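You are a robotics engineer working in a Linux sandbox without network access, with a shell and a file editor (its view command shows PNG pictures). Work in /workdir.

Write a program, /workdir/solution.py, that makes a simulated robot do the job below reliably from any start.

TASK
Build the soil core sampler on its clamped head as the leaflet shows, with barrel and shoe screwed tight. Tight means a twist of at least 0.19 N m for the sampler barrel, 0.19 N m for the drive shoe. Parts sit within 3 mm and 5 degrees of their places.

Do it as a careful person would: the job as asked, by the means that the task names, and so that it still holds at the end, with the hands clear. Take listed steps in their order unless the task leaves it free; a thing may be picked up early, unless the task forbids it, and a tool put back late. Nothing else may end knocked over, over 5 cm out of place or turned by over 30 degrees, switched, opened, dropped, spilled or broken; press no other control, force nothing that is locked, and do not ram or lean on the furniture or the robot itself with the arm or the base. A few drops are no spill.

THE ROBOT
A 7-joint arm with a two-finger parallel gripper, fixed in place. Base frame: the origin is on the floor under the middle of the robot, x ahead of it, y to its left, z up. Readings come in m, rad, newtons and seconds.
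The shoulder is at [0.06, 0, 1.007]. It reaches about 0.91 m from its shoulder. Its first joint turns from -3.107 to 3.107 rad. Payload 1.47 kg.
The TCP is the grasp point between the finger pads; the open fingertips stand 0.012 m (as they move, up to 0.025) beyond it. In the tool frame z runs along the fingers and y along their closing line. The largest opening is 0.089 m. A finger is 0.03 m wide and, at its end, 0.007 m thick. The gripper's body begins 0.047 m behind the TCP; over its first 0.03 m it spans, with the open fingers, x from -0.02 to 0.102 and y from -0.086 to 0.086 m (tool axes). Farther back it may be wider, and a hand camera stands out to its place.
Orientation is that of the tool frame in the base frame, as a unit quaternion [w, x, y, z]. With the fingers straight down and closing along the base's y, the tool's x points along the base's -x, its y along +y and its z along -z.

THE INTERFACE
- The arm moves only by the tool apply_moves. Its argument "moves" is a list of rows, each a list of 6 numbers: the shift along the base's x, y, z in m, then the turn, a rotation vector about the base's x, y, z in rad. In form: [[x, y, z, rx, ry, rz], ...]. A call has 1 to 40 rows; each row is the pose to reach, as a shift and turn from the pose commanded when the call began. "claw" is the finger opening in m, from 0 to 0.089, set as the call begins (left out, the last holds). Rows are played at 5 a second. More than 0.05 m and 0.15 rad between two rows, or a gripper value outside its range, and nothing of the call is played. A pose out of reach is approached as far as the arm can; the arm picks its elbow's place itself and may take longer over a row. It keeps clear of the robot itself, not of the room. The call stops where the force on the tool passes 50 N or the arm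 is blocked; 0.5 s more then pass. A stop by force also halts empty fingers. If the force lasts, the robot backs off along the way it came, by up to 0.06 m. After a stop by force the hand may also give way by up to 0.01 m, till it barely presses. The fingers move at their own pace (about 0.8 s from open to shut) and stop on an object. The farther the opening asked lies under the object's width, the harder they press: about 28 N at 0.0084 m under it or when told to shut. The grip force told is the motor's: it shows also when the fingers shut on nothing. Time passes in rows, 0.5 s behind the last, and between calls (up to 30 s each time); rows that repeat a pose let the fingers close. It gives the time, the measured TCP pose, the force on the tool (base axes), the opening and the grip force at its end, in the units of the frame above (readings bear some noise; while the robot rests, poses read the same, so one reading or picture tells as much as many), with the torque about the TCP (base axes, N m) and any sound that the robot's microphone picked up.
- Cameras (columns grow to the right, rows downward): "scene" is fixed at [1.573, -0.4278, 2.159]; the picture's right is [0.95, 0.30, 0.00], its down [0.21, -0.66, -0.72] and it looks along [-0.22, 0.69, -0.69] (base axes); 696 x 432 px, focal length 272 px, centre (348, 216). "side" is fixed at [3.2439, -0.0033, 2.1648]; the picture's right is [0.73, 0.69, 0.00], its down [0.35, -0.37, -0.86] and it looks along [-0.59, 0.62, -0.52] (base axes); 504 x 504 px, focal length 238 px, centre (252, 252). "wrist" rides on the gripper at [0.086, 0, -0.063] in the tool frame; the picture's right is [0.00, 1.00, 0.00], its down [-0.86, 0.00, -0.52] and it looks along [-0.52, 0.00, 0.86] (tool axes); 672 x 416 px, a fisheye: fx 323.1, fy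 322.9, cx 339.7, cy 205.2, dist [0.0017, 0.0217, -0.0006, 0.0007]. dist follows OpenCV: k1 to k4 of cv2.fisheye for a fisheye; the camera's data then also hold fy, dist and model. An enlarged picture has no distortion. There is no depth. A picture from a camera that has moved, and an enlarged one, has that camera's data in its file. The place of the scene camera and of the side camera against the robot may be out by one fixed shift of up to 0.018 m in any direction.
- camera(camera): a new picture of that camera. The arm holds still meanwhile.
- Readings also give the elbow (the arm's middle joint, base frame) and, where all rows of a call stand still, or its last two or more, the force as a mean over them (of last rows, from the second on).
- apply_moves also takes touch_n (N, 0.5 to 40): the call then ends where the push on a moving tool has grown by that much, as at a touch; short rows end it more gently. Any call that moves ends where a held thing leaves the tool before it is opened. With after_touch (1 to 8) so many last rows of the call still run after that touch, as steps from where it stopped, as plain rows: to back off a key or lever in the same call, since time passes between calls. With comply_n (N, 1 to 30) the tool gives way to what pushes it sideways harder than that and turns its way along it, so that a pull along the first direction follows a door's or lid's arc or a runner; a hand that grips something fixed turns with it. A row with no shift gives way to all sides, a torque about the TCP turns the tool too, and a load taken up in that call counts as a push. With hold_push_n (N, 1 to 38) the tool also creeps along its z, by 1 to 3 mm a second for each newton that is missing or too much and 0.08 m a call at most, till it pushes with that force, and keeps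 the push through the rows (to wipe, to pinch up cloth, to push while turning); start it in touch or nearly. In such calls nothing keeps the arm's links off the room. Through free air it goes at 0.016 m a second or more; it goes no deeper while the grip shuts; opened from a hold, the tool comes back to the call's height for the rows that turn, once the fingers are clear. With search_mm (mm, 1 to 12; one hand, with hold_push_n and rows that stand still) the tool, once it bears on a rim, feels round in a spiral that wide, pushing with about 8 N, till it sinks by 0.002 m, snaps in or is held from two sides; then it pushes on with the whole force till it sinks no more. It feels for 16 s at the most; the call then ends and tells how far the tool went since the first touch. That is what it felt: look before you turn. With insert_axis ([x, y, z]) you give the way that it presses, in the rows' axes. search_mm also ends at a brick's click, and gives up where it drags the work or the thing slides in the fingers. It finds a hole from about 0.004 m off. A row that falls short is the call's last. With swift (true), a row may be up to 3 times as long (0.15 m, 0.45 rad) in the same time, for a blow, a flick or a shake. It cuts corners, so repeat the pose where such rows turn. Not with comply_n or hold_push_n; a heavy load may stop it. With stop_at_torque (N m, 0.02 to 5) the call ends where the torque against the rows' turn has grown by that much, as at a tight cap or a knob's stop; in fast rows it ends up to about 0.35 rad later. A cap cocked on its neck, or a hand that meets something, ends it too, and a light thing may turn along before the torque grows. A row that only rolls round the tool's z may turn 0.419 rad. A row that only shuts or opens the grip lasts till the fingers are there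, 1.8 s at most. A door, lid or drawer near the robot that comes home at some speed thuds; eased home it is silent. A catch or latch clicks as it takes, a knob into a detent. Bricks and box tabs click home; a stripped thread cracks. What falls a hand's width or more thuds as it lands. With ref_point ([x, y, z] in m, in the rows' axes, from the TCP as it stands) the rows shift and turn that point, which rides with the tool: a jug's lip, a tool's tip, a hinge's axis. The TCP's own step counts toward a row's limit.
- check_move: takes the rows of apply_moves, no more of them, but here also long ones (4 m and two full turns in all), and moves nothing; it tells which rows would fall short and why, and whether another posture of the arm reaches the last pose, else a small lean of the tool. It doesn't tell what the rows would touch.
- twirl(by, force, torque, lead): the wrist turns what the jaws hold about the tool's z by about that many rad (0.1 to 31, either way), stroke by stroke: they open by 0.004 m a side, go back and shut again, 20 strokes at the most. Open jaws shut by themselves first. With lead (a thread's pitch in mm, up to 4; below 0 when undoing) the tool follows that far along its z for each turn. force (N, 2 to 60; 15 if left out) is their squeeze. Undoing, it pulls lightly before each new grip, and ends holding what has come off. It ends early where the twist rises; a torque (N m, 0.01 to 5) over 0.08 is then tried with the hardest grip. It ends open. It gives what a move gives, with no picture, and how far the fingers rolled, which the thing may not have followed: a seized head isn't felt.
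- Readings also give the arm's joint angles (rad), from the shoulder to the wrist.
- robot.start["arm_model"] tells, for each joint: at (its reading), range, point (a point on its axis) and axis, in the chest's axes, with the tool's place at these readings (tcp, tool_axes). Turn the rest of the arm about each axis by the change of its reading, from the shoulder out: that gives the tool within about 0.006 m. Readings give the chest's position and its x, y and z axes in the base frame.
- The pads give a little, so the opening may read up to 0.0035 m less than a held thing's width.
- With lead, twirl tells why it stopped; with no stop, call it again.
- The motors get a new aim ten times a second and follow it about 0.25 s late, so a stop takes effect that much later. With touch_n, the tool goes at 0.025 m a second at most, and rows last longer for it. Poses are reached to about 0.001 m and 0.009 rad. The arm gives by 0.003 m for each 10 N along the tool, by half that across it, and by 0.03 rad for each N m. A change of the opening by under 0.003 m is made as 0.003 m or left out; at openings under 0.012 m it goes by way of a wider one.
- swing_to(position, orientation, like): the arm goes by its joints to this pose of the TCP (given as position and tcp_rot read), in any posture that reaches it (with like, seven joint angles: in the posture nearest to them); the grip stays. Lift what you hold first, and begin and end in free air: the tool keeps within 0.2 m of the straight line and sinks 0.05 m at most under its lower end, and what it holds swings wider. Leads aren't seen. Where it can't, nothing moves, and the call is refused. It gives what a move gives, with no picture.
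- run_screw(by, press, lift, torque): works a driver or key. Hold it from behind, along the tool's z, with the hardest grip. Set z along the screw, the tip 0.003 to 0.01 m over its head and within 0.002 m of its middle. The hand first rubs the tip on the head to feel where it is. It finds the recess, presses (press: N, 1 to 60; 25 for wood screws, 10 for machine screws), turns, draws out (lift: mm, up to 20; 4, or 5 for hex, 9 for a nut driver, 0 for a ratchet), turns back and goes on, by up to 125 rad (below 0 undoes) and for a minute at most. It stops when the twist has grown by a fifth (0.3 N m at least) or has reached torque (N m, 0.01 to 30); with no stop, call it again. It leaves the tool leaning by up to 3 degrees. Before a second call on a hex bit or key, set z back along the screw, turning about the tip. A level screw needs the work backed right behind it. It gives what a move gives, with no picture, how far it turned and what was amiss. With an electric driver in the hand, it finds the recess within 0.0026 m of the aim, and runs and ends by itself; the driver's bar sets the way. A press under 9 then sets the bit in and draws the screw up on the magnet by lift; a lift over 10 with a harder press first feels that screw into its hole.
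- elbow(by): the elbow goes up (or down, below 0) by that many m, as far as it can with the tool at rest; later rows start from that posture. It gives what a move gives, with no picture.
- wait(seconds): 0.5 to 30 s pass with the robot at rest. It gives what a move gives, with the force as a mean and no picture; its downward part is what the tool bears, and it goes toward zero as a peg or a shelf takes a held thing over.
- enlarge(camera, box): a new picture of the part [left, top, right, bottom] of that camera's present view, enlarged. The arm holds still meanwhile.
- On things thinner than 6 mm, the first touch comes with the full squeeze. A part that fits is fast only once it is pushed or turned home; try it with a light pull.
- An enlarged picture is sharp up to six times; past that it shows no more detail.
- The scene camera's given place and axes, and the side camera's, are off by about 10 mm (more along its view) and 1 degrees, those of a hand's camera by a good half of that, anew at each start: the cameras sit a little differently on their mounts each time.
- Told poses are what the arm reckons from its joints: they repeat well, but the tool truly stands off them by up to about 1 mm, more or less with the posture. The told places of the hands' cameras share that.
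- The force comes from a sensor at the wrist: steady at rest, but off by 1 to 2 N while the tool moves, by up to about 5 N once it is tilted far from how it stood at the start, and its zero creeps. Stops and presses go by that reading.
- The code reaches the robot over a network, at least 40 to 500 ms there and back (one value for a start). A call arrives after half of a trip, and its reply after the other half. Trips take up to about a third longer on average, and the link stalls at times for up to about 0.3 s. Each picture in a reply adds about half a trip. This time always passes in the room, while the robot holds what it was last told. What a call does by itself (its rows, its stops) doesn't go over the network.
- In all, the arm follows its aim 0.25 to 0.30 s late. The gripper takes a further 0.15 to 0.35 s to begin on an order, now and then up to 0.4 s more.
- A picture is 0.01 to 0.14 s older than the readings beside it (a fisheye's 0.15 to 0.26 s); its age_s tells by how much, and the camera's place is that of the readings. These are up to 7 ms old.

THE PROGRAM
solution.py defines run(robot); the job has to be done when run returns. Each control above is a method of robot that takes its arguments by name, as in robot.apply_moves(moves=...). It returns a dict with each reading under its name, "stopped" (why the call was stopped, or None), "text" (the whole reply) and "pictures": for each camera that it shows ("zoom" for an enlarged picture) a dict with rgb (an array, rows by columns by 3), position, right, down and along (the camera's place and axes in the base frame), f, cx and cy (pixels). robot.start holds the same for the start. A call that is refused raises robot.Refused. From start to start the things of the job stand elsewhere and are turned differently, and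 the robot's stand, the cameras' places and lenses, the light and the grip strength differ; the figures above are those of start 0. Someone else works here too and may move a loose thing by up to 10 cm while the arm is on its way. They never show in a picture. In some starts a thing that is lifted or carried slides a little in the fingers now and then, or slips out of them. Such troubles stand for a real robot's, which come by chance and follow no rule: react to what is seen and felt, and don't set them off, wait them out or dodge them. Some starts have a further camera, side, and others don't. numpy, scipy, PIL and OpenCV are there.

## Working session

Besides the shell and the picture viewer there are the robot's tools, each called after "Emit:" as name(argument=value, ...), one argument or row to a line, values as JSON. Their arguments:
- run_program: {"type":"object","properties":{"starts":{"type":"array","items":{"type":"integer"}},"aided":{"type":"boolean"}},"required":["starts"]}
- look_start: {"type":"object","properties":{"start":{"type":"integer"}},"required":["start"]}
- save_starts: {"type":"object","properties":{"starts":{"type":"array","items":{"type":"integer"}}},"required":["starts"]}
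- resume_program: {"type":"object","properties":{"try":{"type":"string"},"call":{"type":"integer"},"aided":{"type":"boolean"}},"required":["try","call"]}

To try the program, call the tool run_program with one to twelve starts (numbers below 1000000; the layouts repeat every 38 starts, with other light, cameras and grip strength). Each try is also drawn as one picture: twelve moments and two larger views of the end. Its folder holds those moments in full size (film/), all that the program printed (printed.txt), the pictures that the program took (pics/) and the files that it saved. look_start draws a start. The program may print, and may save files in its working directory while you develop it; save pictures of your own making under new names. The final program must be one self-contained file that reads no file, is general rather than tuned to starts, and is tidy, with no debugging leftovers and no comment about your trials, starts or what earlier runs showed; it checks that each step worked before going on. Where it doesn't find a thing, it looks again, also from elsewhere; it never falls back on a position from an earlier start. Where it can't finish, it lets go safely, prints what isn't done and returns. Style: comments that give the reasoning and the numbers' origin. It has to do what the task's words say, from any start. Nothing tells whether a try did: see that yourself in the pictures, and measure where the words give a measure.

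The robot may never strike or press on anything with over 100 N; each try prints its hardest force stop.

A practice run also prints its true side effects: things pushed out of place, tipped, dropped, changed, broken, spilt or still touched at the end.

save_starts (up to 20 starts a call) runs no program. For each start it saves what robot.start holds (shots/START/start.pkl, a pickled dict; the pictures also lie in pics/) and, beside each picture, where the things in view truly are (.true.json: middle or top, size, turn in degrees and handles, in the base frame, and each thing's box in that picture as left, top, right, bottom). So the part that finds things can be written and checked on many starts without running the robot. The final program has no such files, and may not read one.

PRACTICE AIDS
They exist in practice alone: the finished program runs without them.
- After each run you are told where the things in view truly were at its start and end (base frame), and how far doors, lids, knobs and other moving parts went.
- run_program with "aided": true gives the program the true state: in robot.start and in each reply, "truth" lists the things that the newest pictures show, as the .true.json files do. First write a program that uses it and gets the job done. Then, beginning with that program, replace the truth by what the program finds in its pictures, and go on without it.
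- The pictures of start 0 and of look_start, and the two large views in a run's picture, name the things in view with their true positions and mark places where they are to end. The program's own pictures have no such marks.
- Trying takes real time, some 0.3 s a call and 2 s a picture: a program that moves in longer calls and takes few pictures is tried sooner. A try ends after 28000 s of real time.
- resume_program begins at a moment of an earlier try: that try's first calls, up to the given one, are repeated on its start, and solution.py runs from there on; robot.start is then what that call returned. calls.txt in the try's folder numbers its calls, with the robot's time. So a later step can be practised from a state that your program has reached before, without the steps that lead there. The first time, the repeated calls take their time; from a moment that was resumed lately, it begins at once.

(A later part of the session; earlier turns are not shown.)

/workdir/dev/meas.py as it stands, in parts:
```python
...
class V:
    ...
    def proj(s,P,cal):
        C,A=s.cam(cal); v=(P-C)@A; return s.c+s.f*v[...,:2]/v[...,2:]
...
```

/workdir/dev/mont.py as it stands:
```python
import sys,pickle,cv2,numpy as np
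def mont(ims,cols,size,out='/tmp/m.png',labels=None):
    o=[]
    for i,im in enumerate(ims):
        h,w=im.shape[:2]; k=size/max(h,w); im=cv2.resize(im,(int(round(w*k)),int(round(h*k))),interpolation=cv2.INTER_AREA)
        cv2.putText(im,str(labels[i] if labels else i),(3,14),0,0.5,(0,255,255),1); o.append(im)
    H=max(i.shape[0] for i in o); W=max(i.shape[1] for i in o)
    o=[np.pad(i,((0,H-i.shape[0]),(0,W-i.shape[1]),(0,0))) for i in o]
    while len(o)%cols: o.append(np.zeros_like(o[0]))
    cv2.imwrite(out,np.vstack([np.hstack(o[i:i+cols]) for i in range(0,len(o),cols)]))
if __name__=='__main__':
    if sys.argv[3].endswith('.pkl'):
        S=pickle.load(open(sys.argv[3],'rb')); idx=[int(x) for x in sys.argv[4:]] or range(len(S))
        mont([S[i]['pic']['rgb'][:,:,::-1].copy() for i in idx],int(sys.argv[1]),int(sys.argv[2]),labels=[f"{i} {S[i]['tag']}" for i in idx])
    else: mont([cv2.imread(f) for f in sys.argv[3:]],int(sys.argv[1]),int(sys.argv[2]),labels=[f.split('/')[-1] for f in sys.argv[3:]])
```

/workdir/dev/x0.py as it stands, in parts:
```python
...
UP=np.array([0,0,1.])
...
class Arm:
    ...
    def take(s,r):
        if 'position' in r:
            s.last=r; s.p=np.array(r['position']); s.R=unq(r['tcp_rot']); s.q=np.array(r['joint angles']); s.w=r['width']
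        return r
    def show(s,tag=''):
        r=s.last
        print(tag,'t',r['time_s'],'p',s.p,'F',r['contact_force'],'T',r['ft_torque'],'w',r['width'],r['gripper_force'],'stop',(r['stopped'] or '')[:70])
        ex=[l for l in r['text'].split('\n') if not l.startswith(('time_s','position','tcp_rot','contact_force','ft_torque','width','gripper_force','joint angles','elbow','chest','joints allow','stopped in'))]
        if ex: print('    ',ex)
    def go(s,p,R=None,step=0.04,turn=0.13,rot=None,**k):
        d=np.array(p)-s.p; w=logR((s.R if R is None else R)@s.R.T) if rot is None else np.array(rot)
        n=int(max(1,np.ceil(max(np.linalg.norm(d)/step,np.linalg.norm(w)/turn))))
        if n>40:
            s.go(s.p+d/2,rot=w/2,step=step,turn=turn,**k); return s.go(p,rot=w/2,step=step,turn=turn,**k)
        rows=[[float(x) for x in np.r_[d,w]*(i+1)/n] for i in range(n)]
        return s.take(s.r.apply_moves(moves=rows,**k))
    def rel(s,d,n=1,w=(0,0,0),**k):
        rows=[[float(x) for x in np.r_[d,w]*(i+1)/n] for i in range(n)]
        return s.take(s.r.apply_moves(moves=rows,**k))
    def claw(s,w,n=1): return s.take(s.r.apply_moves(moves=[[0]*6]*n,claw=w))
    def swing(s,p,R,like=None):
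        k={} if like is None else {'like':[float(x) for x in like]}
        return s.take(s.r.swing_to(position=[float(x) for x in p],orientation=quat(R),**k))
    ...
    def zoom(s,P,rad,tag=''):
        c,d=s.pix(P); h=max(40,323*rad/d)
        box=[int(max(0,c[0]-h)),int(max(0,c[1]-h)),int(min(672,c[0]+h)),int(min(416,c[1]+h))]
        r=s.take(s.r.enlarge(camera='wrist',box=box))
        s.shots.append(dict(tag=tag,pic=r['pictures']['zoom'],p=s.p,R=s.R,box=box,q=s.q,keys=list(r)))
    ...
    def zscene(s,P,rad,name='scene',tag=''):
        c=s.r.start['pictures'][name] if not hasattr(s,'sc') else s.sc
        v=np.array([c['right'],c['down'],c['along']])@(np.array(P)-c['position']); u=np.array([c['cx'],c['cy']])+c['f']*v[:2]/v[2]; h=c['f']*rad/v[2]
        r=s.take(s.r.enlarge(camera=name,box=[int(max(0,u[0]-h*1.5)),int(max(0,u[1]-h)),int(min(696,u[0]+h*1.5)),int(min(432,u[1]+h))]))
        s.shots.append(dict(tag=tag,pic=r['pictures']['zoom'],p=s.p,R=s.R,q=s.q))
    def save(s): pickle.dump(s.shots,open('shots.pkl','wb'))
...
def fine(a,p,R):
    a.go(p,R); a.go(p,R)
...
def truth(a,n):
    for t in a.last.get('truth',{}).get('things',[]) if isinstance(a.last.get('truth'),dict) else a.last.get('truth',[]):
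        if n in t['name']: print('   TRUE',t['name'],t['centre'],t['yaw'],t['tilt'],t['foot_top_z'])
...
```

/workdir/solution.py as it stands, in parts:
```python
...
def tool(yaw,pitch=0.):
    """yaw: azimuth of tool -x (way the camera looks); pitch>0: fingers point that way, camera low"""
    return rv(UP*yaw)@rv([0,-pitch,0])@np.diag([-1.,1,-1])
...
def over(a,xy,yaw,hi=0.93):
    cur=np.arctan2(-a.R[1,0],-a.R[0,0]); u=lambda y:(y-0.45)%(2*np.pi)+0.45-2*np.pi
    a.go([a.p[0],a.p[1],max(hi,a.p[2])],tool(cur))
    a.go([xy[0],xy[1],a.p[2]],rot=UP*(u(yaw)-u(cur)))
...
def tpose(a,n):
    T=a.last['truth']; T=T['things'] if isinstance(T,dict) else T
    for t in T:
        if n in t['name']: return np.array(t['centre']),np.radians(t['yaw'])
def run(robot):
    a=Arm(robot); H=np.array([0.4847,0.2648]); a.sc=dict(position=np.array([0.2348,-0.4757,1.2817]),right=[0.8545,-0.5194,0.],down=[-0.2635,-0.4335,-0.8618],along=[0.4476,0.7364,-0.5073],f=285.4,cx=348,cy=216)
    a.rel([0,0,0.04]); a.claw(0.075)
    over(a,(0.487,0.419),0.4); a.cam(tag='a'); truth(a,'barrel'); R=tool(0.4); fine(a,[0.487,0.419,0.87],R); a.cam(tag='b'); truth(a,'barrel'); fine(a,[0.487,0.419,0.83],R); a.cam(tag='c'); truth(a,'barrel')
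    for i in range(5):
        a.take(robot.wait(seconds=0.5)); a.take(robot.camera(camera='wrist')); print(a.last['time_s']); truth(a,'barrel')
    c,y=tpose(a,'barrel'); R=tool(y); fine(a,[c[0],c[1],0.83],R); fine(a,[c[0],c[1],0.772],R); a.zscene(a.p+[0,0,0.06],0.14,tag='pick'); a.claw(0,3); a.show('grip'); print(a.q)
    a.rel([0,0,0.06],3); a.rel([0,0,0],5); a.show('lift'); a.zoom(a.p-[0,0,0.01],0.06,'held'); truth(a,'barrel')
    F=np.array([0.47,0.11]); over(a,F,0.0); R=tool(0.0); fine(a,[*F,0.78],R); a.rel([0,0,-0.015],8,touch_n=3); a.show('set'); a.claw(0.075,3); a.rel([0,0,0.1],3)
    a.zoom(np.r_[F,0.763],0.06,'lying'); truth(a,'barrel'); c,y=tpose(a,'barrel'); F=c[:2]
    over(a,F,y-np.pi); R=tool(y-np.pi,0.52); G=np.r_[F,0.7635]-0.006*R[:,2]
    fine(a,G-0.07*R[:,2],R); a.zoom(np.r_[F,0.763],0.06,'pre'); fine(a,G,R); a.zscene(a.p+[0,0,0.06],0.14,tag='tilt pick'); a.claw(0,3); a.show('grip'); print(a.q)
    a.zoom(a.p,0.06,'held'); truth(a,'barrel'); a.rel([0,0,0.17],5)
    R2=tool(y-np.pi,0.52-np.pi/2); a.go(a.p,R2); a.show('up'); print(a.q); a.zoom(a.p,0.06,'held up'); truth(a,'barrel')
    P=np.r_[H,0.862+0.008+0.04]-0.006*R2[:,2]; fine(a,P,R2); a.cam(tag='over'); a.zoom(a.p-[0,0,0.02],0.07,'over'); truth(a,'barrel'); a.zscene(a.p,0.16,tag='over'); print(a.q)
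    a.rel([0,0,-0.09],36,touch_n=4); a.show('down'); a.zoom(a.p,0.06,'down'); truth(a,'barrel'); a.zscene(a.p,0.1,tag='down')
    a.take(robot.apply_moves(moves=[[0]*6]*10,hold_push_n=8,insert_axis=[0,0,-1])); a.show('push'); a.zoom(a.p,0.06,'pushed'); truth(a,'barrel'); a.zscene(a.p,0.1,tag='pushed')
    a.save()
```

Emit:
resume_program(
  try="006_start8",
  call=76,
  aided=true,
)

```text
start 8: the program ran to its end; ended at 148 s after 62 calls; force stops 1, the hardest at 55 N; side effects: corer barrel is still touched; picture: runs/009_start8/film.png
truly, at the start (base frame, m): ejector piston middle [0.504, 0.152, 0.752], turned -168.0 degrees; core liner middle [0.272, 0.32, 0.78], turned -10.0 degrees; core catcher middle [0.316, 0.276, 0.748], turned -112.0 degrees; sampler barrel middle [0.487, 0.419, 0.763], turned 40.0 degrees; drive shoe middle [0.603, 0.186, 0.759], turned -108.0 degrees; leaflet middle [0.709, 0.466, 0.873], turned -41.0 degrees
truly, at the end (base frame, m): ejector piston middle [0.484, 0.265, 0.794], turned -167.0 degrees; core liner middle [0.484, 0.265, 0.822], turned -9.0 degrees; core catcher middle [0.316, 0.276, 0.748], turned -112.0 degrees; sampler barrel middle [0.507, 0.268, 0.883], turned -5.0 degrees; drive shoe middle [0.603, 0.186, 0.759], turned -108.0 degrees; leaflet middle [0.71, 0.466, 0.873], turned -41.0 degrees; idler middle [0.728, 0.049, 0.751], turned -37.0 degrees
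   TRUE sampler barrel [0.487, 0.419, 0.763] 40.0 90 [0.74, 0.787]
   TRUE sampler barrel [0.487, 0.419, 0.763] 40.0 90 [0.74, 0.787]
   TRUE sampler barrel [0.561, 0.401, 0.764] -55.0 90 [0.74, 0.787]
90.6
   TRUE sampler barrel [0.561, 0.401, 0.764] -55.0 90 [0.74, 0.787]
91.7
   TRUE sampler barrel [0.561, 0.401, 0.764] -55.0 90 [0.74, 0.787]
92.9
   TRUE sampler barrel [0.561, 0.401, 0.764] -55.0 90 [0.74, 0.787]
94.0
   TRUE sampler barrel [0.561, 0.401, 0.764] -55.0 90 [0.74, 0.787]
95.1
   TRUE sampler barrel [0.561, 0.401, 0.764] -55.0 90 [0.74, 0.787]
grip t 103.1 p [0.5724 0.4109 0.797 ] F [0.5, 1.9, 11.6] T [0.18, -0.29, 0.02] w 0.0683 19.9 stop 
     ['mean force: [0.08, 0.96, 11.11]', 'stops so far: 1']
[ 0.742  0.778 -0.089  1.433  0.086  0.864 -1.56 ]
lift t 105.8 p [0.569  0.4077 0.8461] F [0.1, -0.1, -1.9] T [0.02, 0.0, 0.01] w 0.0683 19.4 stop 
     ['mean force: [0.08, 0.07, -1.87]', 'stops so far: 1']
   TRUE sampler barrel [0.569, 0.407, 0.82] -127.0 107 [0.783, 0.856]
set t 113.5 p [0.4754 0.1129 0.7869] F [-5.1, -2.0, 11.0] T [0.07, 0.16, 0.03] w 0.0832 9.4 stop stopped in row 2: the force on the tool changed by as much as was aske
     ['stops so far: 1']
   TRUE sampler barrel [0.476, 0.1, 0.764] 1.0 90 [0.738, 0.789]
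grip t 134.0 p [0.4959 0.1016 0.7924] F [5.3, -4.7, 16.9] T [0.28, 0.06, -0.06] w 0.0703 19.7 stop 
     ['mean force: [3.39, -3.59, 14.28]', 'stops so far: 2, the hardest at 55 N']
[0.161 0.538 0.014 1.817 0.112 1.267 0.099]
   TRUE sampler barrel [0.476, 0.104, 0.765] -37.0 94 [0.737, 0.793]
up t 138.8 p [0.4894 0.104  0.9528] F [-0.4, 0.4, -1.5] T [-0.02, 0.07, -0.04] w 0.0703 19.7 stop 
     ['stops so far: 2, the hardest at 55 N']
[-0.918 -0.62   1.155  2.948 -0.293 -0.604  0.798]
   TRUE sampler barrel [0.515, 0.107, 0.932] -5.0 95 [0.904, 0.961]
   TRUE sampler barrel [0.506, 0.267, 0.893] -5.0 95 [0.864, 0.921]
[-1.063 -1.613  1.304  2.475 -1.241 -0.826  2.557]
down t 144.7 p [0.4807 0.2645 0.9034] F [0.2, 0.5, -0.3] T [-0.02, 0.03, -0.02] w 0.0703 19.1 stop stopped in row 7: the force on the tool changed by as much as was aske
     ['stops so far: 2, the hardest at 55 N']
   TRUE sampler barrel [0.507, 0.268, 0.884] -5.0 95 [0.855, 0.912]
push t 147.5 p [0.4806 0.2649 0.9029] F [1.6, 0.9, 5.4] T [0.01, -0.1, -0.01] w 0.0703 19.0 stop 
     ['mean force: [1.41, 0.57, 5.33]', 'stops so far: 2, the hardest at 55 N']
   TRUE sampler barrel [0.507, 0.268, 0.883] -5.0 95 [0.855, 0.912]
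```

```bash
cd /workdir; python3 dev/mont.py 3 500 runs/009_start8/shots.pkl 1 2 3 4 5 6
```

```text
(no output)
```

View /tmp/m.png

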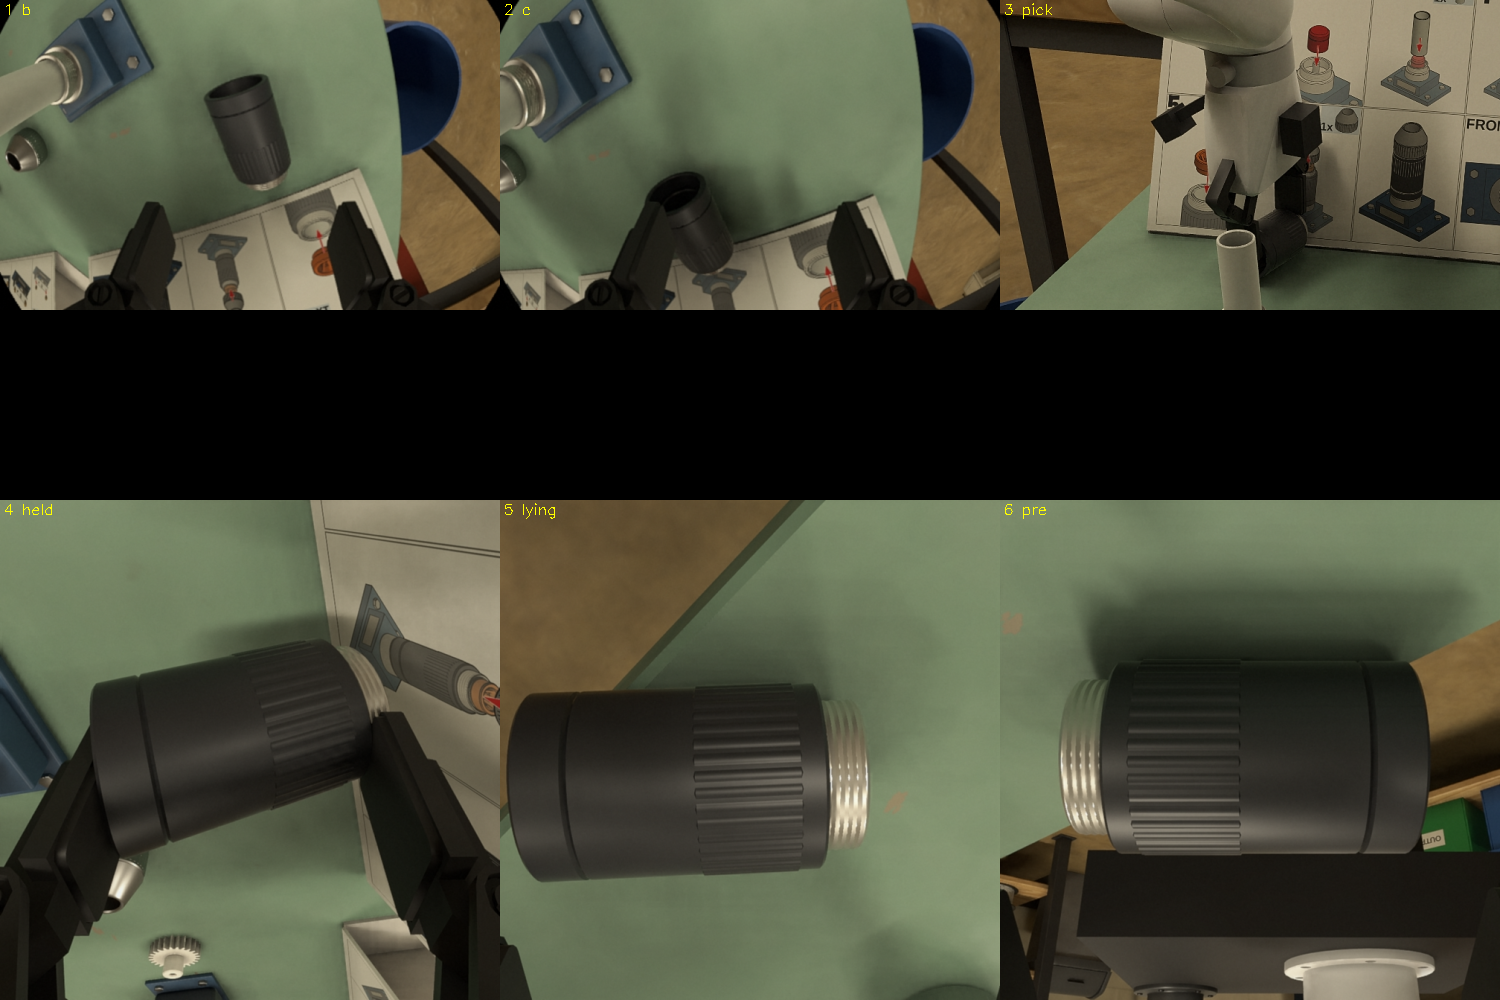

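```bash
cd /workdir
python3 - <<'E'
s=open('solution.py').read()
s=s.replace("for i in range(5):","for i in range(1):")
s=s.replace("c,y=tpose(a,'barrel'); R=tool(y);","c,y=tpose(a,'barrel'); y+=np.pi/2-0.07; R=tool(y);")
s=s.replace("F=np.array([0.47,0.11]); over(a,F,0.0); R=tool(0.0)","F=np.array([0.50,0.12]); over(a,F,0.0); R=tool(0.0)")
s=s.replace("c,y=tpose(a,'barrel'); F=c[:2]","c,y=tpose(a,'barrel'); F=c[:2]; y=0.0")
open('solution.py','w').write(s)
E
```

```text
(no output)
```

Emit:
resume_program(
  try="006_start8",
  call=76,
  aided=true,
)

```text
start 8: the program ran to its end; ended at 144 s after 55 calls; force stops 0; side effects: corer barrel is still touched; picture: runs/010_start8/film.png
truly, at the start (base frame, m): ejector piston middle [0.504, 0.152, 0.752], turned -168.0 degrees; core liner middle [0.272, 0.32, 0.78], turned -10.0 degrees; core catcher middle [0.316, 0.276, 0.748], turned -112.0 degrees; sampler barrel middle [0.487, 0.419, 0.763], turned 40.0 degrees; drive shoe middle [0.603, 0.186, 0.759], turned -108.0 degrees; leaflet middle [0.709, 0.466, 0.873], turned -41.0 degrees
truly, at the end (base frame, m): ejector piston middle [0.484, 0.265, 0.794], turned -168.0 degrees; core liner middle [0.485, 0.265, 0.822], turned -12.0 degrees; core catcher middle [0.316, 0.276, 0.748], turned -112.0 degrees; sampler barrel middle [0.484, 0.265, 0.828], turned 5.0 degrees; drive shoe middle [0.603, 0.186, 0.759], turned -108.0 degrees; leaflet middle [0.709, 0.466, 0.873], turned -41.0 degrees; idler middle [0.728, 0.049, 0.751], turned -37.0 degrees; thumb nut middle [0.8, -0.05, 0.805], turned -45.0 degrees
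   TRUE sampler barrel [0.487, 0.419, 0.763] 40.0 90 [0.74, 0.787]
   TRUE sampler barrel [0.487, 0.419, 0.763] 40.0 90 [0.74, 0.787]
   TRUE sampler barrel [0.561, 0.401, 0.764] -55.0 90 [0.74, 0.787]
90.6
   TRUE sampler barrel [0.561, 0.401, 0.764] -55.0 90 [0.74, 0.787]
grip t 97.1 p [0.5608 0.401  0.7731] F [-0.7, -0.4, 0.7] T [-0.02, -0.05, 0.0] w 0.0468 20.0 stop 
     ['mean force: [-0.13, 0.08, 0.39]']
[ 0.572  0.812  0.138  1.435 -0.124  0.897 -2.936]
lift t 99.9 p [0.5612 0.4008 0.8326] F [-0.1, 0.0, -1.6] T [0.0, -0.04, 0.01] w 0.0468 19.6 stop 
     ['mean force: [-0.1, 0.08, -1.68]']
   TRUE sampler barrel [0.561, 0.4, 0.823] 132.0 90 [0.799, 0.847]
set t 109.9 p [0.5003 0.12   0.7807] F [0.0, 0.1, -1.6] T [0.0, 0.0, 0.01] w 0.0468 20.0 stop stopped in row 2: the force on the tool changed by as much as was aske
   TRUE sampler barrel [0.502, 0.121, 0.764] 90.0 90 [0.738, 0.789]
grip t 125.6 p [0.5051 0.1215 0.7686] F [-0.2, -0.2, 0.5] T [0.0, -0.06, 0.0] w 0.0465 20.3 stop 
     ['mean force: [0.12, 0.04, 0.32]']
[-0.721  1.433  1.445  1.625 -1.033  1.775  0.897]
   TRUE sampler barrel [0.502, 0.121, 0.763] 90.0 90 [0.738, 0.789]
up t 130.6 p [0.5048 0.1217 0.9385] F [-0.1, 0.4, -2.0] T [-0.03, -0.03, -0.03] w 0.0465 19.7 stop 
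[-1.468  1.243  1.826  2.786 -2.318  1.244  1.646]
   TRUE sampler barrel [0.509, 0.122, 0.936] 5.0 1 [0.895, 0.976]
   TRUE sampler barrel [0.484, 0.265, 0.91] 5.0 0 [0.87, 0.95]
[-0.792  1.089  1.709  2.599 -2.213  1.571  1.967]
down t 140.9 p [0.4802 0.2652 0.8317] F [-0.2, 0.2, 0.4] T [-0.05, 0.06, 0.02] w 0.0465 20.1 stop stopped in row 35: the force on the tool changed by as much as was ask
   TRUE sampler barrel [0.484, 0.265, 0.828] 5.0 0 [0.788, 0.868]
push t 143.6 p [0.4801 0.2652 0.8317] F [-1.4, -2.0, 6.9] T [-0.06, 0.11, -0.01] w 0.0465 20.0 stop 
     ['mean force: [-1.2, -1.73, 5.81]']
   TRUE sampler barrel [0.484, 0.265, 0.828] 5.0 0 [0.788, 0.868]
```

```bash
cd /workdir; tail -3 runs/010_start8/calls.txt; cat dev/x0.py > solution.py; cat >> solution.py <<'E'
def run(robot):
    a=Arm(robot); H=np.array([0.4847,0.2648]); a.sc=dict(position=np.array([0.2348,-0.4757,1.2817]),right=[0.8545,-0.5194,0.],down=[-0.2635,-0.4335,-0.8618],along=[0.4476,0.7364,-0.5073],f=285.4,cx=348,cy=216)
    a.claw(0.075,3); a.rel([0,0,0.1],4); R=tool(-np.pi+0.5)
    a.swing([*H,0.95],R,like=[0.55,0.1,0,2.0,0,1.1,0]); a.show('swung'); print(a.q)
    fine(a,[*H,0.92],R); a.zoom(np.r_[H,0.85],0.05,'barrel on'); truth(a,'barrel')
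    def screw(name,z):
        fine(a,[*H,z],R); a.claw(0,3); a.show('grip'); a.zoom(a.p-[0,0,0.02],0.05,'grip')
        for i in range(4):
            a.take(robot.twirl(by=6.3,force=15,torque=0.3,lead=2)); a.show('twirl'); print(a.q); a.zoom(a.p-[0,0,0.02],0.05,'twirl'); truth(a,name)
            if 'twist' in a.last['text']: break
        a.claw(0.075,2); a.rel([0,0,0.06],3); a.zoom(np.r_[H,0.86],0.05,'done'); a.zscene(np.r_[H,0.83],0.08,tag='done')
    screw('barrel',0.862)
    def put(name,xy,gz,wopen,zpre,depth,yaw):
        R=tool(yaw)
        over(a,xy,yaw,0.96); a.claw(wopen); fine(a,[*xy,gz+0.03],R); fine(a,[*xy,gz],R); a.zoom(a.p-[0,0,0.025],0.035,name+' pre')
        a.claw(0,3); a.show(name+' grip'); a.rel([0,0,0.05],3); a.show('lift'); a.zoom(a.p-[0,0,0.025],0.035,name+' held'); truth(a,name)
        over(a,H,-np.pi+0.5,0.96); R=tool(-np.pi+0.5); fine(a,[*H,zpre],R); a.show('pre'); a.zoom(np.r_[H,0.865],0.04,name+' over'); truth(a,name)
        a.rel([0,0,-depth],int(depth/0.002),touch_n=4); a.show('down'); a.zoom(np.r_[H,0.865],0.04,name+' in'); truth(a,name)
        a.take(robot.apply_moves(moves=[[0]*6]*10,hold_push_n=8)); a.show('push'); a.zoom(np.r_[H,0.865],0.04,name+' pushed'); truth(a,name); a.zscene(np.r_[H,0.83],0.08,tag='pushed')
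        a.claw(wopen,3); a.show('open'); z=a.p[2]; a.rel([0,0,0.06],3); a.zoom(np.r_[H,0.87],0.04,name+' done'); truth(a,name); return z
    put('catcher',(0.316,0.276),0.7485+0.025,0.05,0.87+0.0085+0.025,0.03,-0.6)
    z=put('shoe',(0.603,0.186),0.745+0.0237,0.07,0.88+0.005+0.0237,0.04,-0.6)
    screw('shoe',z)
    a.save()
E
```

```text
129 143.6 s apply_moves
130 143.6 s enlarge
131 143.7 s enlarge
```

Emit:
resume_program(
  try="010_start8",
  call=128,
  aided=true,
)

```text
start 8: the program ran to its end; ended at 417 s after 82 calls; force stops 0; side effects: none; picture: runs/011_start8/film.png
truly, at the start (base frame, m): ejector piston middle [0.504, 0.152, 0.752], turned -168.0 degrees; core liner middle [0.272, 0.32, 0.78], turned -10.0 degrees; core catcher middle [0.316, 0.276, 0.748], turned -112.0 degrees; sampler barrel middle [0.487, 0.419, 0.763], turned 40.0 degrees; drive shoe middle [0.603, 0.186, 0.759], turned -108.0 degrees; leaflet middle [0.709, 0.466, 0.873], turned -41.0 degrees
truly, at the end (base frame, m): core liner middle [0.485, 0.265, 0.822], turned -14.0 degrees; core catcher middle [0.485, 0.265, 0.863], turned 131.0 degrees; sampler barrel middle [0.484, 0.265, 0.822], turned 4.0 degrees; drive shoe middle [0.484, 0.265, 0.871], turned 138.0 degrees; leaflet middle [0.709, 0.466, 0.873], turned -41.0 degrees; idler middle [0.728, 0.049, 0.751], turned -37.0 degrees
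core catcher [0.486, 0.265, 0.863] 131.0 0 [0.855, 0.871]
open t 281.2 p [0.4847 0.2646 0.8895] F [0.2, 0.0, 0.2] T [0.0, 0.0, 0.01] w 0.0501 0.1 stop 
     ['mean force: [0.12, -0.02, 0.31]']
   TRUE core catcher [0.485, 0.265, 0.863] 131.0 0 [0.855, 0.871]
shoe grip t 294.4 p [0.6025 0.1866 0.768 ] F [0.0, -0.1, 0.4] T [-0.01, 0.05, 0.01] w 0.0468 19.7 stop 
     ['mean force: [0.21, 0.02, 0.22]']
lift t 295.6 p [0.6021 0.1857 0.8176] F [0.0, 0.0, -1.9] T [0.0, -0.01, 0.01] w 0.0468 20.2 stop 
   TRUE drive shoe [0.603, 0.185, 0.809] -108.0 0 [0.789, 0.828]
pre t 302.6 p [0.4843 0.2648 0.9081] F [0.2, -0.2, -1.8] T [0.04, 0.01, 0.01] w 0.0468 20.9 stop 
   TRUE drive shoe [0.484, 0.264, 0.899] 135.0 0 [0.88, 0.918]
down t 305.9 p [0.4849 0.2659 0.8864] F [2.4, 2.7, -2.6] T [0.02, -0.01, 0.03] w 0.0468 19.8 stop stopped in row 13: the force on the tool changed by as much as was ask
   TRUE drive shoe [0.484, 0.265, 0.877] 136.0 0 [0.858, 0.896]
push t 308.5 p [0.4849 0.2659 0.8864] F [-1.3, 0.4, 6.5] T [0.0, 0.07, 0.03] w 0.0468 19.8 stop 
     ['mean force: [-1.14, 0.66, 5.85]']
   TRUE drive shoe [0.484, 0.265, 0.877] 136.0 0 [0.858, 0.896]
open t 310.9 p [0.485  0.266  0.8864] F [0.4, -0.2, 0.1] T [0.03, 0.05, 0.01] w 0.0697 0.2 stop 
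     ['mean force: [0.31, 0.11, -0.09]']
   TRUE drive shoe [0.484, 0.265, 0.877] 136.0 0 [0.858, 0.896]
grip t 315.7 p [0.4844 0.2657 0.8865] F [-2.2, 0.9, 0.5] T [0.02, 0.0, -0.01] w 0.0468 20.1 stop 
     ['mean force: [-0.99, 0.52, 0.41]']
twirl t 345.4 p [0.4841 0.2656 0.8854] F [0.2, -0.2, -0.1] T [0.03, 0.01, 0.01] w 0.0703 0.1 stop 
     ['mean force: [0.07, -0.08, 0.01]', 'fingers rolled: 6.301', 'strokes: 4']
[ 0.305  0.202  0.267  2.044 -0.073  0.906  0.127]
   TRUE drive shoe [0.484, 0.265, 0.875] 135.0 0 [0.856, 0.894]
twirl t 375.7 p [0.4849 0.266  0.8839] F [0.1, -0.2, 0.0] T [0.03, 0.0, 0.01] w 0.0703 0.1 stop 
     ['mean force: [0.16, -0.13, -0.01]', 'fingers rolled: 6.301', 'strokes: 4']
[ 0.312  0.209  0.262  2.039 -0.075  0.908  0.154]
   TRUE drive shoe [0.484, 0.265, 0.873] 133.0 0 [0.854, 0.892]
twirl t 414.1 p [0.4847 0.2662 0.8817] F [0.0, -0.4, -0.1] T [0.05, -0.03, 0.01] w 0.0703 0.1 stop the twist at the wrist rose to the torque asked for
     ['mean force: [-0.05, -0.32, 0.09]', 'fingers rolled: 5.777', 'strokes: 5', 'stopped: the twist at the wrist rose to the torque asked for']
[ 0.305  0.211  0.272  2.046 -0.086  0.897  0.061]
   TRUE drive shoe [0.484, 0.265, 0.871] 138.0 0 [0.852, 0.89]
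```

```bash
cd /workdir; head -36 runs/011_start8/printed.txt | cut -c1-170 | grep -v "^ *\['mean force: [^']*'\]$"; python3 dev/mont.py 6 270 runs/011_start8/shots.pkl
```

```text
swung t 147.7 p [0.4852 0.2644 0.9501] F [0.0, 0.0, 0.2] T [-0.01, 0.0, 0.02] w 0.0753 0.1 stop 
[0.552 0.122 0.005 1.943 0.    1.082 0.058]
   TRUE sampler barrel [0.484, 0.265, 0.828] 3.0 0 [0.788, 0.868]
grip t 153.0 p [0.4838 0.2654 0.8615] F [-1.9, 1.4, 0.7] T [-0.01, 0.05, 0.0] w 0.0468 19.9 stop 
twirl t 182.7 p [0.4838 0.2654 0.8598] F [0.0, 0.1, 0.2] T [-0.01, -0.01, 0.0] w 0.0703 0.1 stop 
     ['mean force: [0.35, 0.22, -0.14]', 'fingers rolled: 6.301', 'strokes: 4']
[ 0.447  0.234  0.117  2.079 -0.033  0.831  0.106]
   TRUE sampler barrel [0.484, 0.265, 0.826] 1.0 0 [0.786, 0.866]
twirl t 213.6 p [0.4843 0.2657 0.8578] F [0.0, 0.0, 0.3] T [0.0, -0.01, 0.0] w 0.0703 0.0 stop 
     ['mean force: [0.04, -0.01, 0.2]', 'fingers rolled: 6.301', 'strokes: 4']
[ 0.387  0.239  0.175  2.08  -0.042  0.822  0.12 ]
   TRUE sampler barrel [0.484, 0.265, 0.824] 0.0 0 [0.784, 0.864]
twirl t 251.3 p [0.4835 0.2647 0.8567] F [-0.1, 0.1, 0.3] T [-0.01, -0.02, 0.01] w 0.0703 0.0 stop the twist at the wrist rose to the torque asked for
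     ['mean force: [-0.05, 0.05, 0.21]', 'fingers rolled: 5.777', 'strokes: 5', 'stopped: the twist at the wrist rose to the torque asked for']
[ 0.344  0.239  0.22   2.087 -0.058  0.817  0.014]
   TRUE sampler barrel [0.484, 0.265, 0.822] 4.0 0 [0.782, 0.862]
catcher grip t 266.1 p [0.3159 0.2751 0.7742] F [0.2, 0.0, 0.1] T [0.01, 0.0, 0.01] w 0.03 20.1 stop 
lift t 267.2 p [0.3163 0.2756 0.8239] F [0.2, 0.1, 0.0] T [0.0, 0.01, 0.0] w 0.03 20.1 stop 
   TRUE core catcher [0.316, 0.276, 0.797] -112.0 0 [0.79, 0.805]
pre t 274.2 p [0.4847 0.2644 0.9034] F [-0.2, -0.1, 0.2] T [0.01, -0.04, 0.01] w 0.03 19.8 stop 
   TRUE core catcher [0.486, 0.264, 0.877] 131.0 0 [0.869, 0.885]
down t 276.3 p [0.4845 0.2645 0.8948] F [-0.1, 0.0, 0.1] T [0.02, 0.02, 0.01] w 0.03 19.7 stop stopped in row 7: the force on the tool changed by as much as was aske
   TRUE core catcher [0.485, 0.264, 0.868] 131.0 0 [0.86, 0.876]
push t 279.0 p [0.4848 0.2647 0.8895] F [-1.9, -0.1, 7.0] T [-0.02, 0.02, 0.02] w 0.03 20.6 stop 
   TRUE core catcher [0.486, 0.265, 0.863] 131.0 0 [0.855, 0.871]
open t 281.2 p [0.4847 0.2646 0.8895] F [0.2, 0.0, 0.2] T [0.0, 0.0, 0.01] w 0.0501 0.1 stop 
   TRUE core catcher [0.485, 0.265, 0.863] 131.0 0 [0.855, 0.871]
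shoe grip t 294.4 p [0.6025 0.1866 0.768 ] F [0.0, -0.1, 0.4] T [-0.01, 0.05, 0.01] w 0.0468 19.7 stop 
lift t 295.6 p [0.6021 0.1857 0.8176] F [0.0, 0.0, -1.9] T [0.0, -0.01, 0.01] w 0.0468 20.2 stop 
   TRUE drive shoe [0.603, 0.185, 0.809] -108.0 0 [0.789, 0.828]
pre t 302.6 p [0.4843 0.2648 0.9081] F [0.2, -0.2, -1.8] T [0.04, 0.01, 0.01] w 0.0468 20.9 stop 
```

View /tmp/m.png

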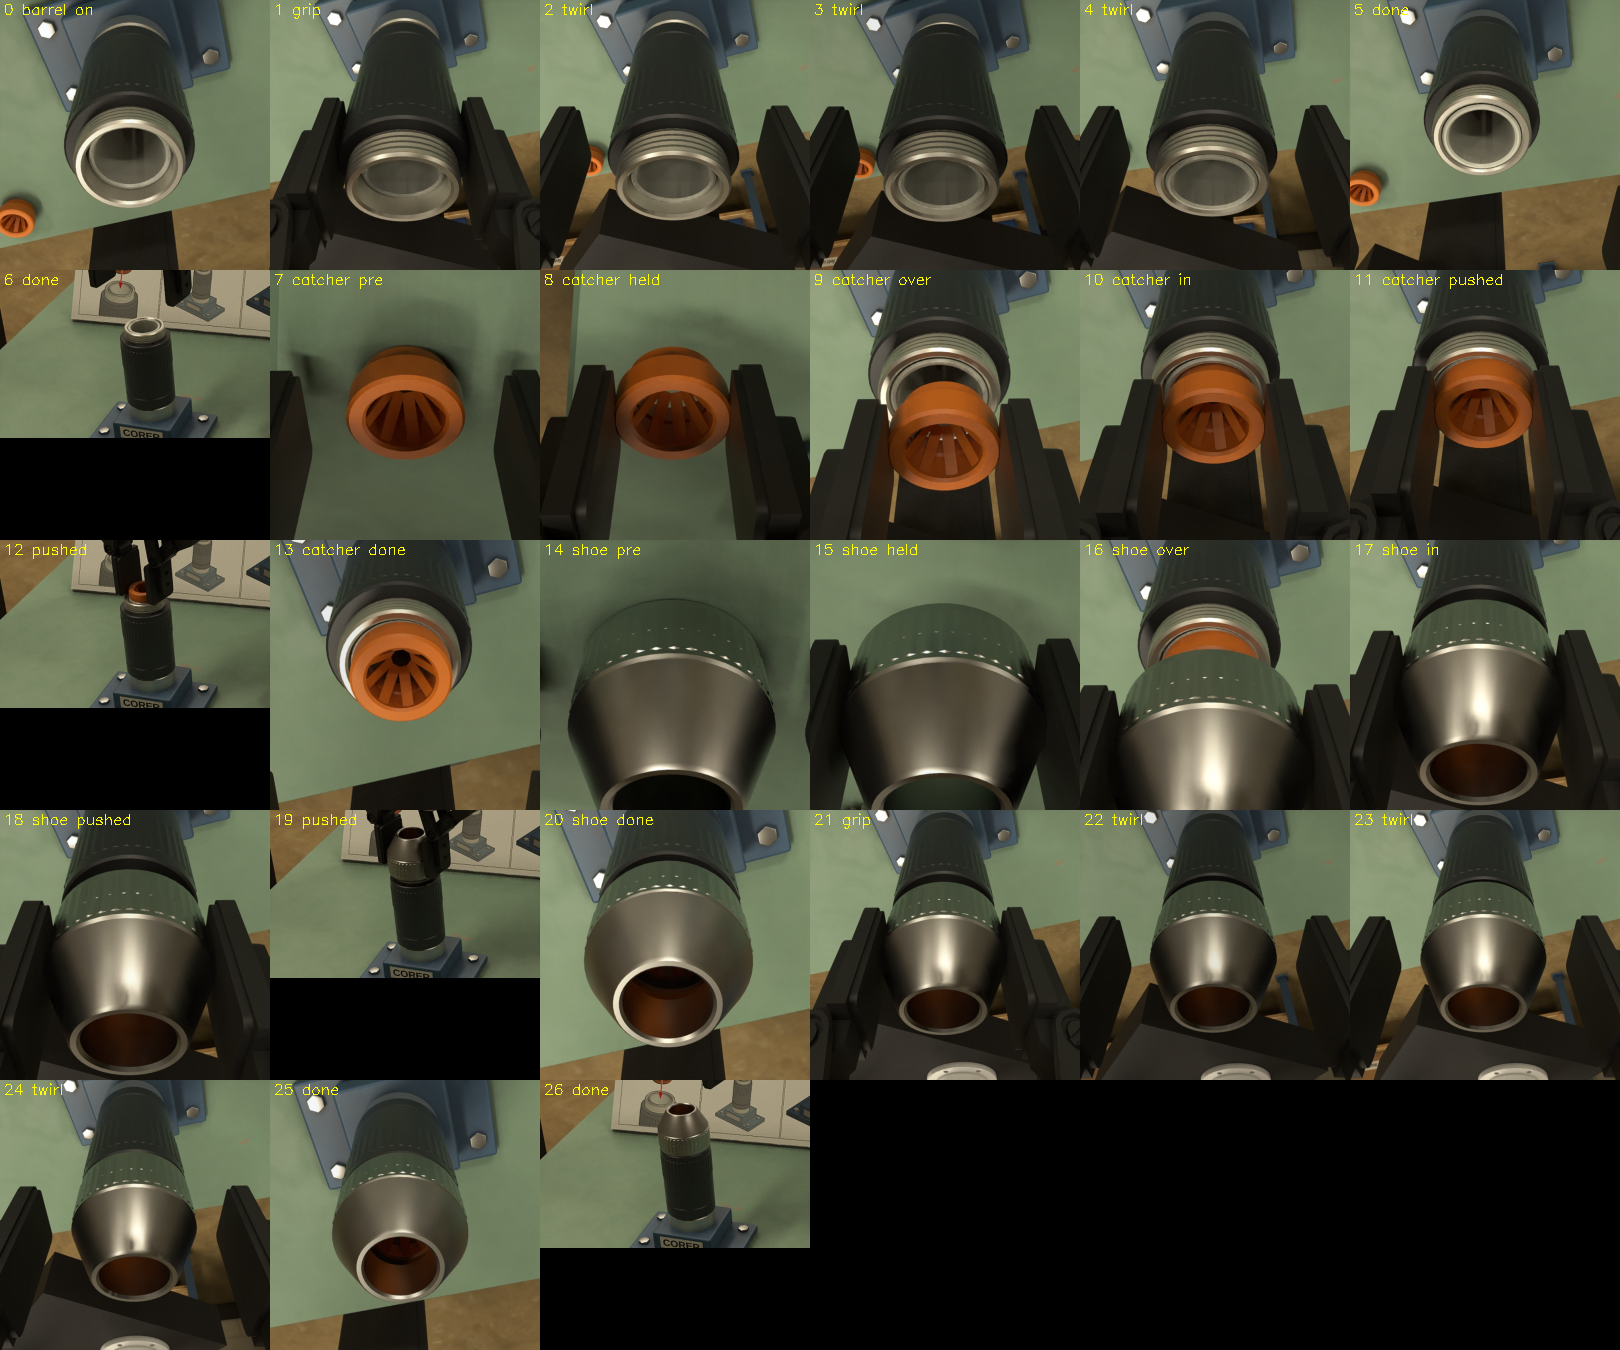

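```bash
cd /workdir
cat dev/x0.py > solution.py; cat >> solution.py <<'E'
def run(robot):
    a=Arm(robot); a.sc=c=robot.start['pictures']['scene']
    P=np.array([0.42,-0.08,1.03]); d=P-c['position']; az=np.arctan2(d[1],d[0])
    a.swing(P,tool(az-np.pi),like=[-0.2,0,0,1.8,0,1.2,-1.2]); a.zscene(P+[0,0,0.12],0.17,tag='front'); print(a.q)
    a.go(P,rot=UP*np.pi/2*-1); a.zscene(P+[0,0,0.12],0.17,tag='side'); print(a.q)
    a.go(P,rot=UP*np.pi/2*-1); a.claw(0.047,3); a.zscene(P+[0,0,0.12],0.17,tag='back'); print(a.q)
    r=robot.check_move(moves=[[0.1,0.2,0,0,0,0],[0.5,0.2,0,0,0,0]]); print(r)
    r=robot.check_move(moves=[[0.1,0.2,0,0,0,0]]); print(r)
    r=robot.check_move(moves=[[0.0,0.0,0,0,0,-2.5]]); print(r)
    a.take(robot.elbow(by=-0.05)); a.show('el'); print(a.q); a.take(robot.elbow(by=0.2)); a.show('el'); print(a.q)
    a.save()
E
```

```text
(no output)
```

Emit:
run_program(
  starts=[8],
  aided=true,
)

```text
start 8: the program ran to its end; ended at 14 s after 12 calls; force stops 0; side effects: none; picture: runs/012_start8/film.png
truly, at the start (base frame, m): ejector piston middle [0.504, 0.152, 0.752], turned -168.0 degrees; core liner middle [0.272, 0.32, 0.78], turned -10.0 degrees; core catcher middle [0.316, 0.276, 0.748], turned -112.0 degrees; sampler barrel middle [0.487, 0.419, 0.763], turned 40.0 degrees; drive shoe middle [0.603, 0.186, 0.759], turned -108.0 degrees; leaflet middle [0.709, 0.466, 0.873], turned -41.0 degrees
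truly, at the end (base frame, m): ejector piston middle [0.504, 0.152, 0.752], turned -168.0 degrees; core liner middle [0.272, 0.32, 0.78], turned -10.0 degrees; core catcher middle [0.316, 0.276, 0.748], turned -112.0 degrees; sampler barrel middle [0.487, 0.419, 0.763], turned 40.0 degrees; drive shoe middle [0.603, 0.186, 0.759], turned -108.0 degrees; idler middle [0.728, 0.049, 0.751], turned -37.0 degrees; thumb nut middle [0.8, -0.05, 0.805], turned -45.0 degrees
y row is in reach': '', 'truth': [{'name': 'ejector piston', 'centre': [0.504, 0.152, 0.752], 'size': [0.025, 0.025, 0.024], 'yaw': -168.0, 'tilt': 0, 'foot_top_z': [0.74, 0.764]}, {'name': 'core liner', 'centre': [0.272, 0.32, 0.78], 'size': [0.03, 0.03, 0.08], 'yaw': -10.0, 'tilt': 0, 'foot_top_z': [0.74, 0.82]}, {'name': 'core catcher', 'centre': [0.316, 0.276, 0.748], 'size': [0.03, 0.03, 0.016], 'yaw': -112.0, 'tilt': 0, 'foot_top_z': [0.74, 0.755]}, {'name': 'sampler barrel', 'centre': [0.487, 0.419, 0.763], 'size': [0.047, 0.047, 0.08], 'yaw': 40.0, 'tilt': 90, 'foot_top_z': [0.74, 0.787]}, {'name': 'drive shoe', 'centre': [0.603, 0.186, 0.759], 'size': [0.047, 0.047, 0.038], 'yaw': -108.0, 'tilt': 0, 'foot_top_z': [0.74, 0.778]}, {'name': 'idler', 'centre': [0.728, 0.049, 0.751], 'size': [0.052, 0.052, 0.023], 'yaw': -37.0, 'tilt': 0, 'foot_top_z': [0.74, 0.763]}, {'name': 'thumb nut', 'centre': [0.8, -0.05, 0.805], 'size': [0.026, 0.026, 0.019], 'yaw': -45.0, 'tilt': 0, 'foot_top_z': [0.796, 0.815]}], 'pictures': {}}
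{'stopped': None, 'text': 'every row is in reach', 'every row is in reach': '', 'truth': [{'name': 'ejector piston', 'centre': [0.504, 0.152, 0.752], 'size': [0.025, 0.025, 0.024], 'yaw': -168.0, 'tilt': 0, 'foot_top_z': [0.74, 0.764]}, {'name': 'core liner', 'centre': [0.272, 0.32, 0.78], 'size': [0.03, 0.03, 0.08], 'yaw': -10.0, 'tilt': 0, 'foot_top_z': [0.74, 0.82]}, {'name': 'core catcher', 'centre': [0.316, 0.276, 0.748], 'size': [0.03, 0.03, 0.016], 'yaw': -112.0, 'tilt': 0, 'foot_top_z': [0.74, 0.755]}, {'name': 'sampler barrel', 'centre': [0.487, 0.419, 0.763], 'size': [0.047, 0.047, 0.08], 'yaw': 40.0, 'tilt': 90, 'foot_top_z': [0.74, 0.787]}, {'name': 'drive shoe', 'centre': [0.603, 0.186, 0.759], 'size': [0.047, 0.047, 0.038], 'yaw': -108.0, 'tilt': 0, 'foot_top_z': [0.74, 0.778]}, {'name': 'idler', 'centre': [0.728, 0.049, 0.751], 'size': [0.052, 0.052, 0.023], 'yaw': -37.0, 'tilt': 0, 'foot_top_z': [0.74, 0.763]}, {'name': 'thumb nut', 'centre': [0.8, -0.05, 0.805], 'size': [0.026, 0.026, 0.019], 'yaw': -45.0, 'tilt': 0, 'foot_top_z': [0.796, 0.815]}], 'pictures': {}}
el t 12.4 p [ 0.4192 -0.0796  1.0298] F [0.1, 0.3, 0.4] T [-0.04, 0.0, -0.01] w 0.0473 0.0 stop 
[-1.403 -0.707  0.894  2.201  0.534  1.447  1.29 ]
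el t 14.0 p [ 0.4196 -0.0798  1.0295] F [-0.1, 0.1, 0.1] T [-0.02, -0.02, 0.0] w 0.0473 0.1 stop 
     ['out of reach, approached as far as the arm can: row 1']
[-0.564 -0.396  0.291  2.232  0.113  1.288  1.682]
```

```bash
cd /workdir; cut -c1-420 runs/012_start8/printed.txt | head -4; cat > /tmp/h.py <<'E'
import sys; sys.path.insert(0,'dev')
from meas import *
S=[V(s) for s in pickle.load(open('runs/012_start8/shots.pkl','rb'))]
ims=[]
for v,ax in zip(S,(1,0,1)):
    # rectify onto the tool plane (ax,z), 1 px = 0.5 mm
    g=np.arange(-0.14,0.14,0.0005); z=np.arange(-0.32,0.05,0.0005)
    P=v.p+g[None,:,None]*v.R[:,ax]+z[:,None,None]*v.R[:,2]
    u=v.proj(P,np.zeros(6)).astype('f4'); im=cv2.remap((255*(v.rgb/255)**0.7).astype('u1')[:,:,::-1].copy(),u[...,0],u[...,1],1)
    for k in range(-12,14,2): cv2.line(im,(280+k*20,0),(280+k*20,740),(0,255,255) if k==0 else (0,120,0),1); cv2.putText(im,str(k),(280+k*20,735),0,0.35,(0,255,255))
    for k in range(-30,5,2): cv2.line(im,(0,640+k*20),(560,640+k*20),(0,255,255) if k==0 else (0,120,0),1); cv2.putText(im,str(k),(0,640+k*20),0,0.35,(0,255,255))
    ims.append(im)
cv2.imwrite('/tmp/m.png',np.hstack(ims))
E
python3 /tmp/h.py
```

```text
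[ 0.059 -0.384 -0.237  2.229 -0.089  1.288 -1.267]
[-0.187 -0.374 -0.028  2.231 -0.009  1.283  0.227]
[-0.429 -0.386  0.182  2.234  0.07   1.285  1.726]
{'stopped': None, 'text': 'would fall short: row 2 (row 2: the arm is stretched; short by 0.205 m and 0.0 rad; no clear posture reaches the last pose from here)', 'would fall short': 'row 2 (row 2: the arm is stretched; short by 0.205 m and 0.0 rad; no clear posture reaches the last pose from here)', 'truth': [{'name': 'ejector piston', 'centre': [0.504, 0.152, 0.752], 'size': [0.025, 0.025, 0.024], 'yaw': -168.0, 't
```

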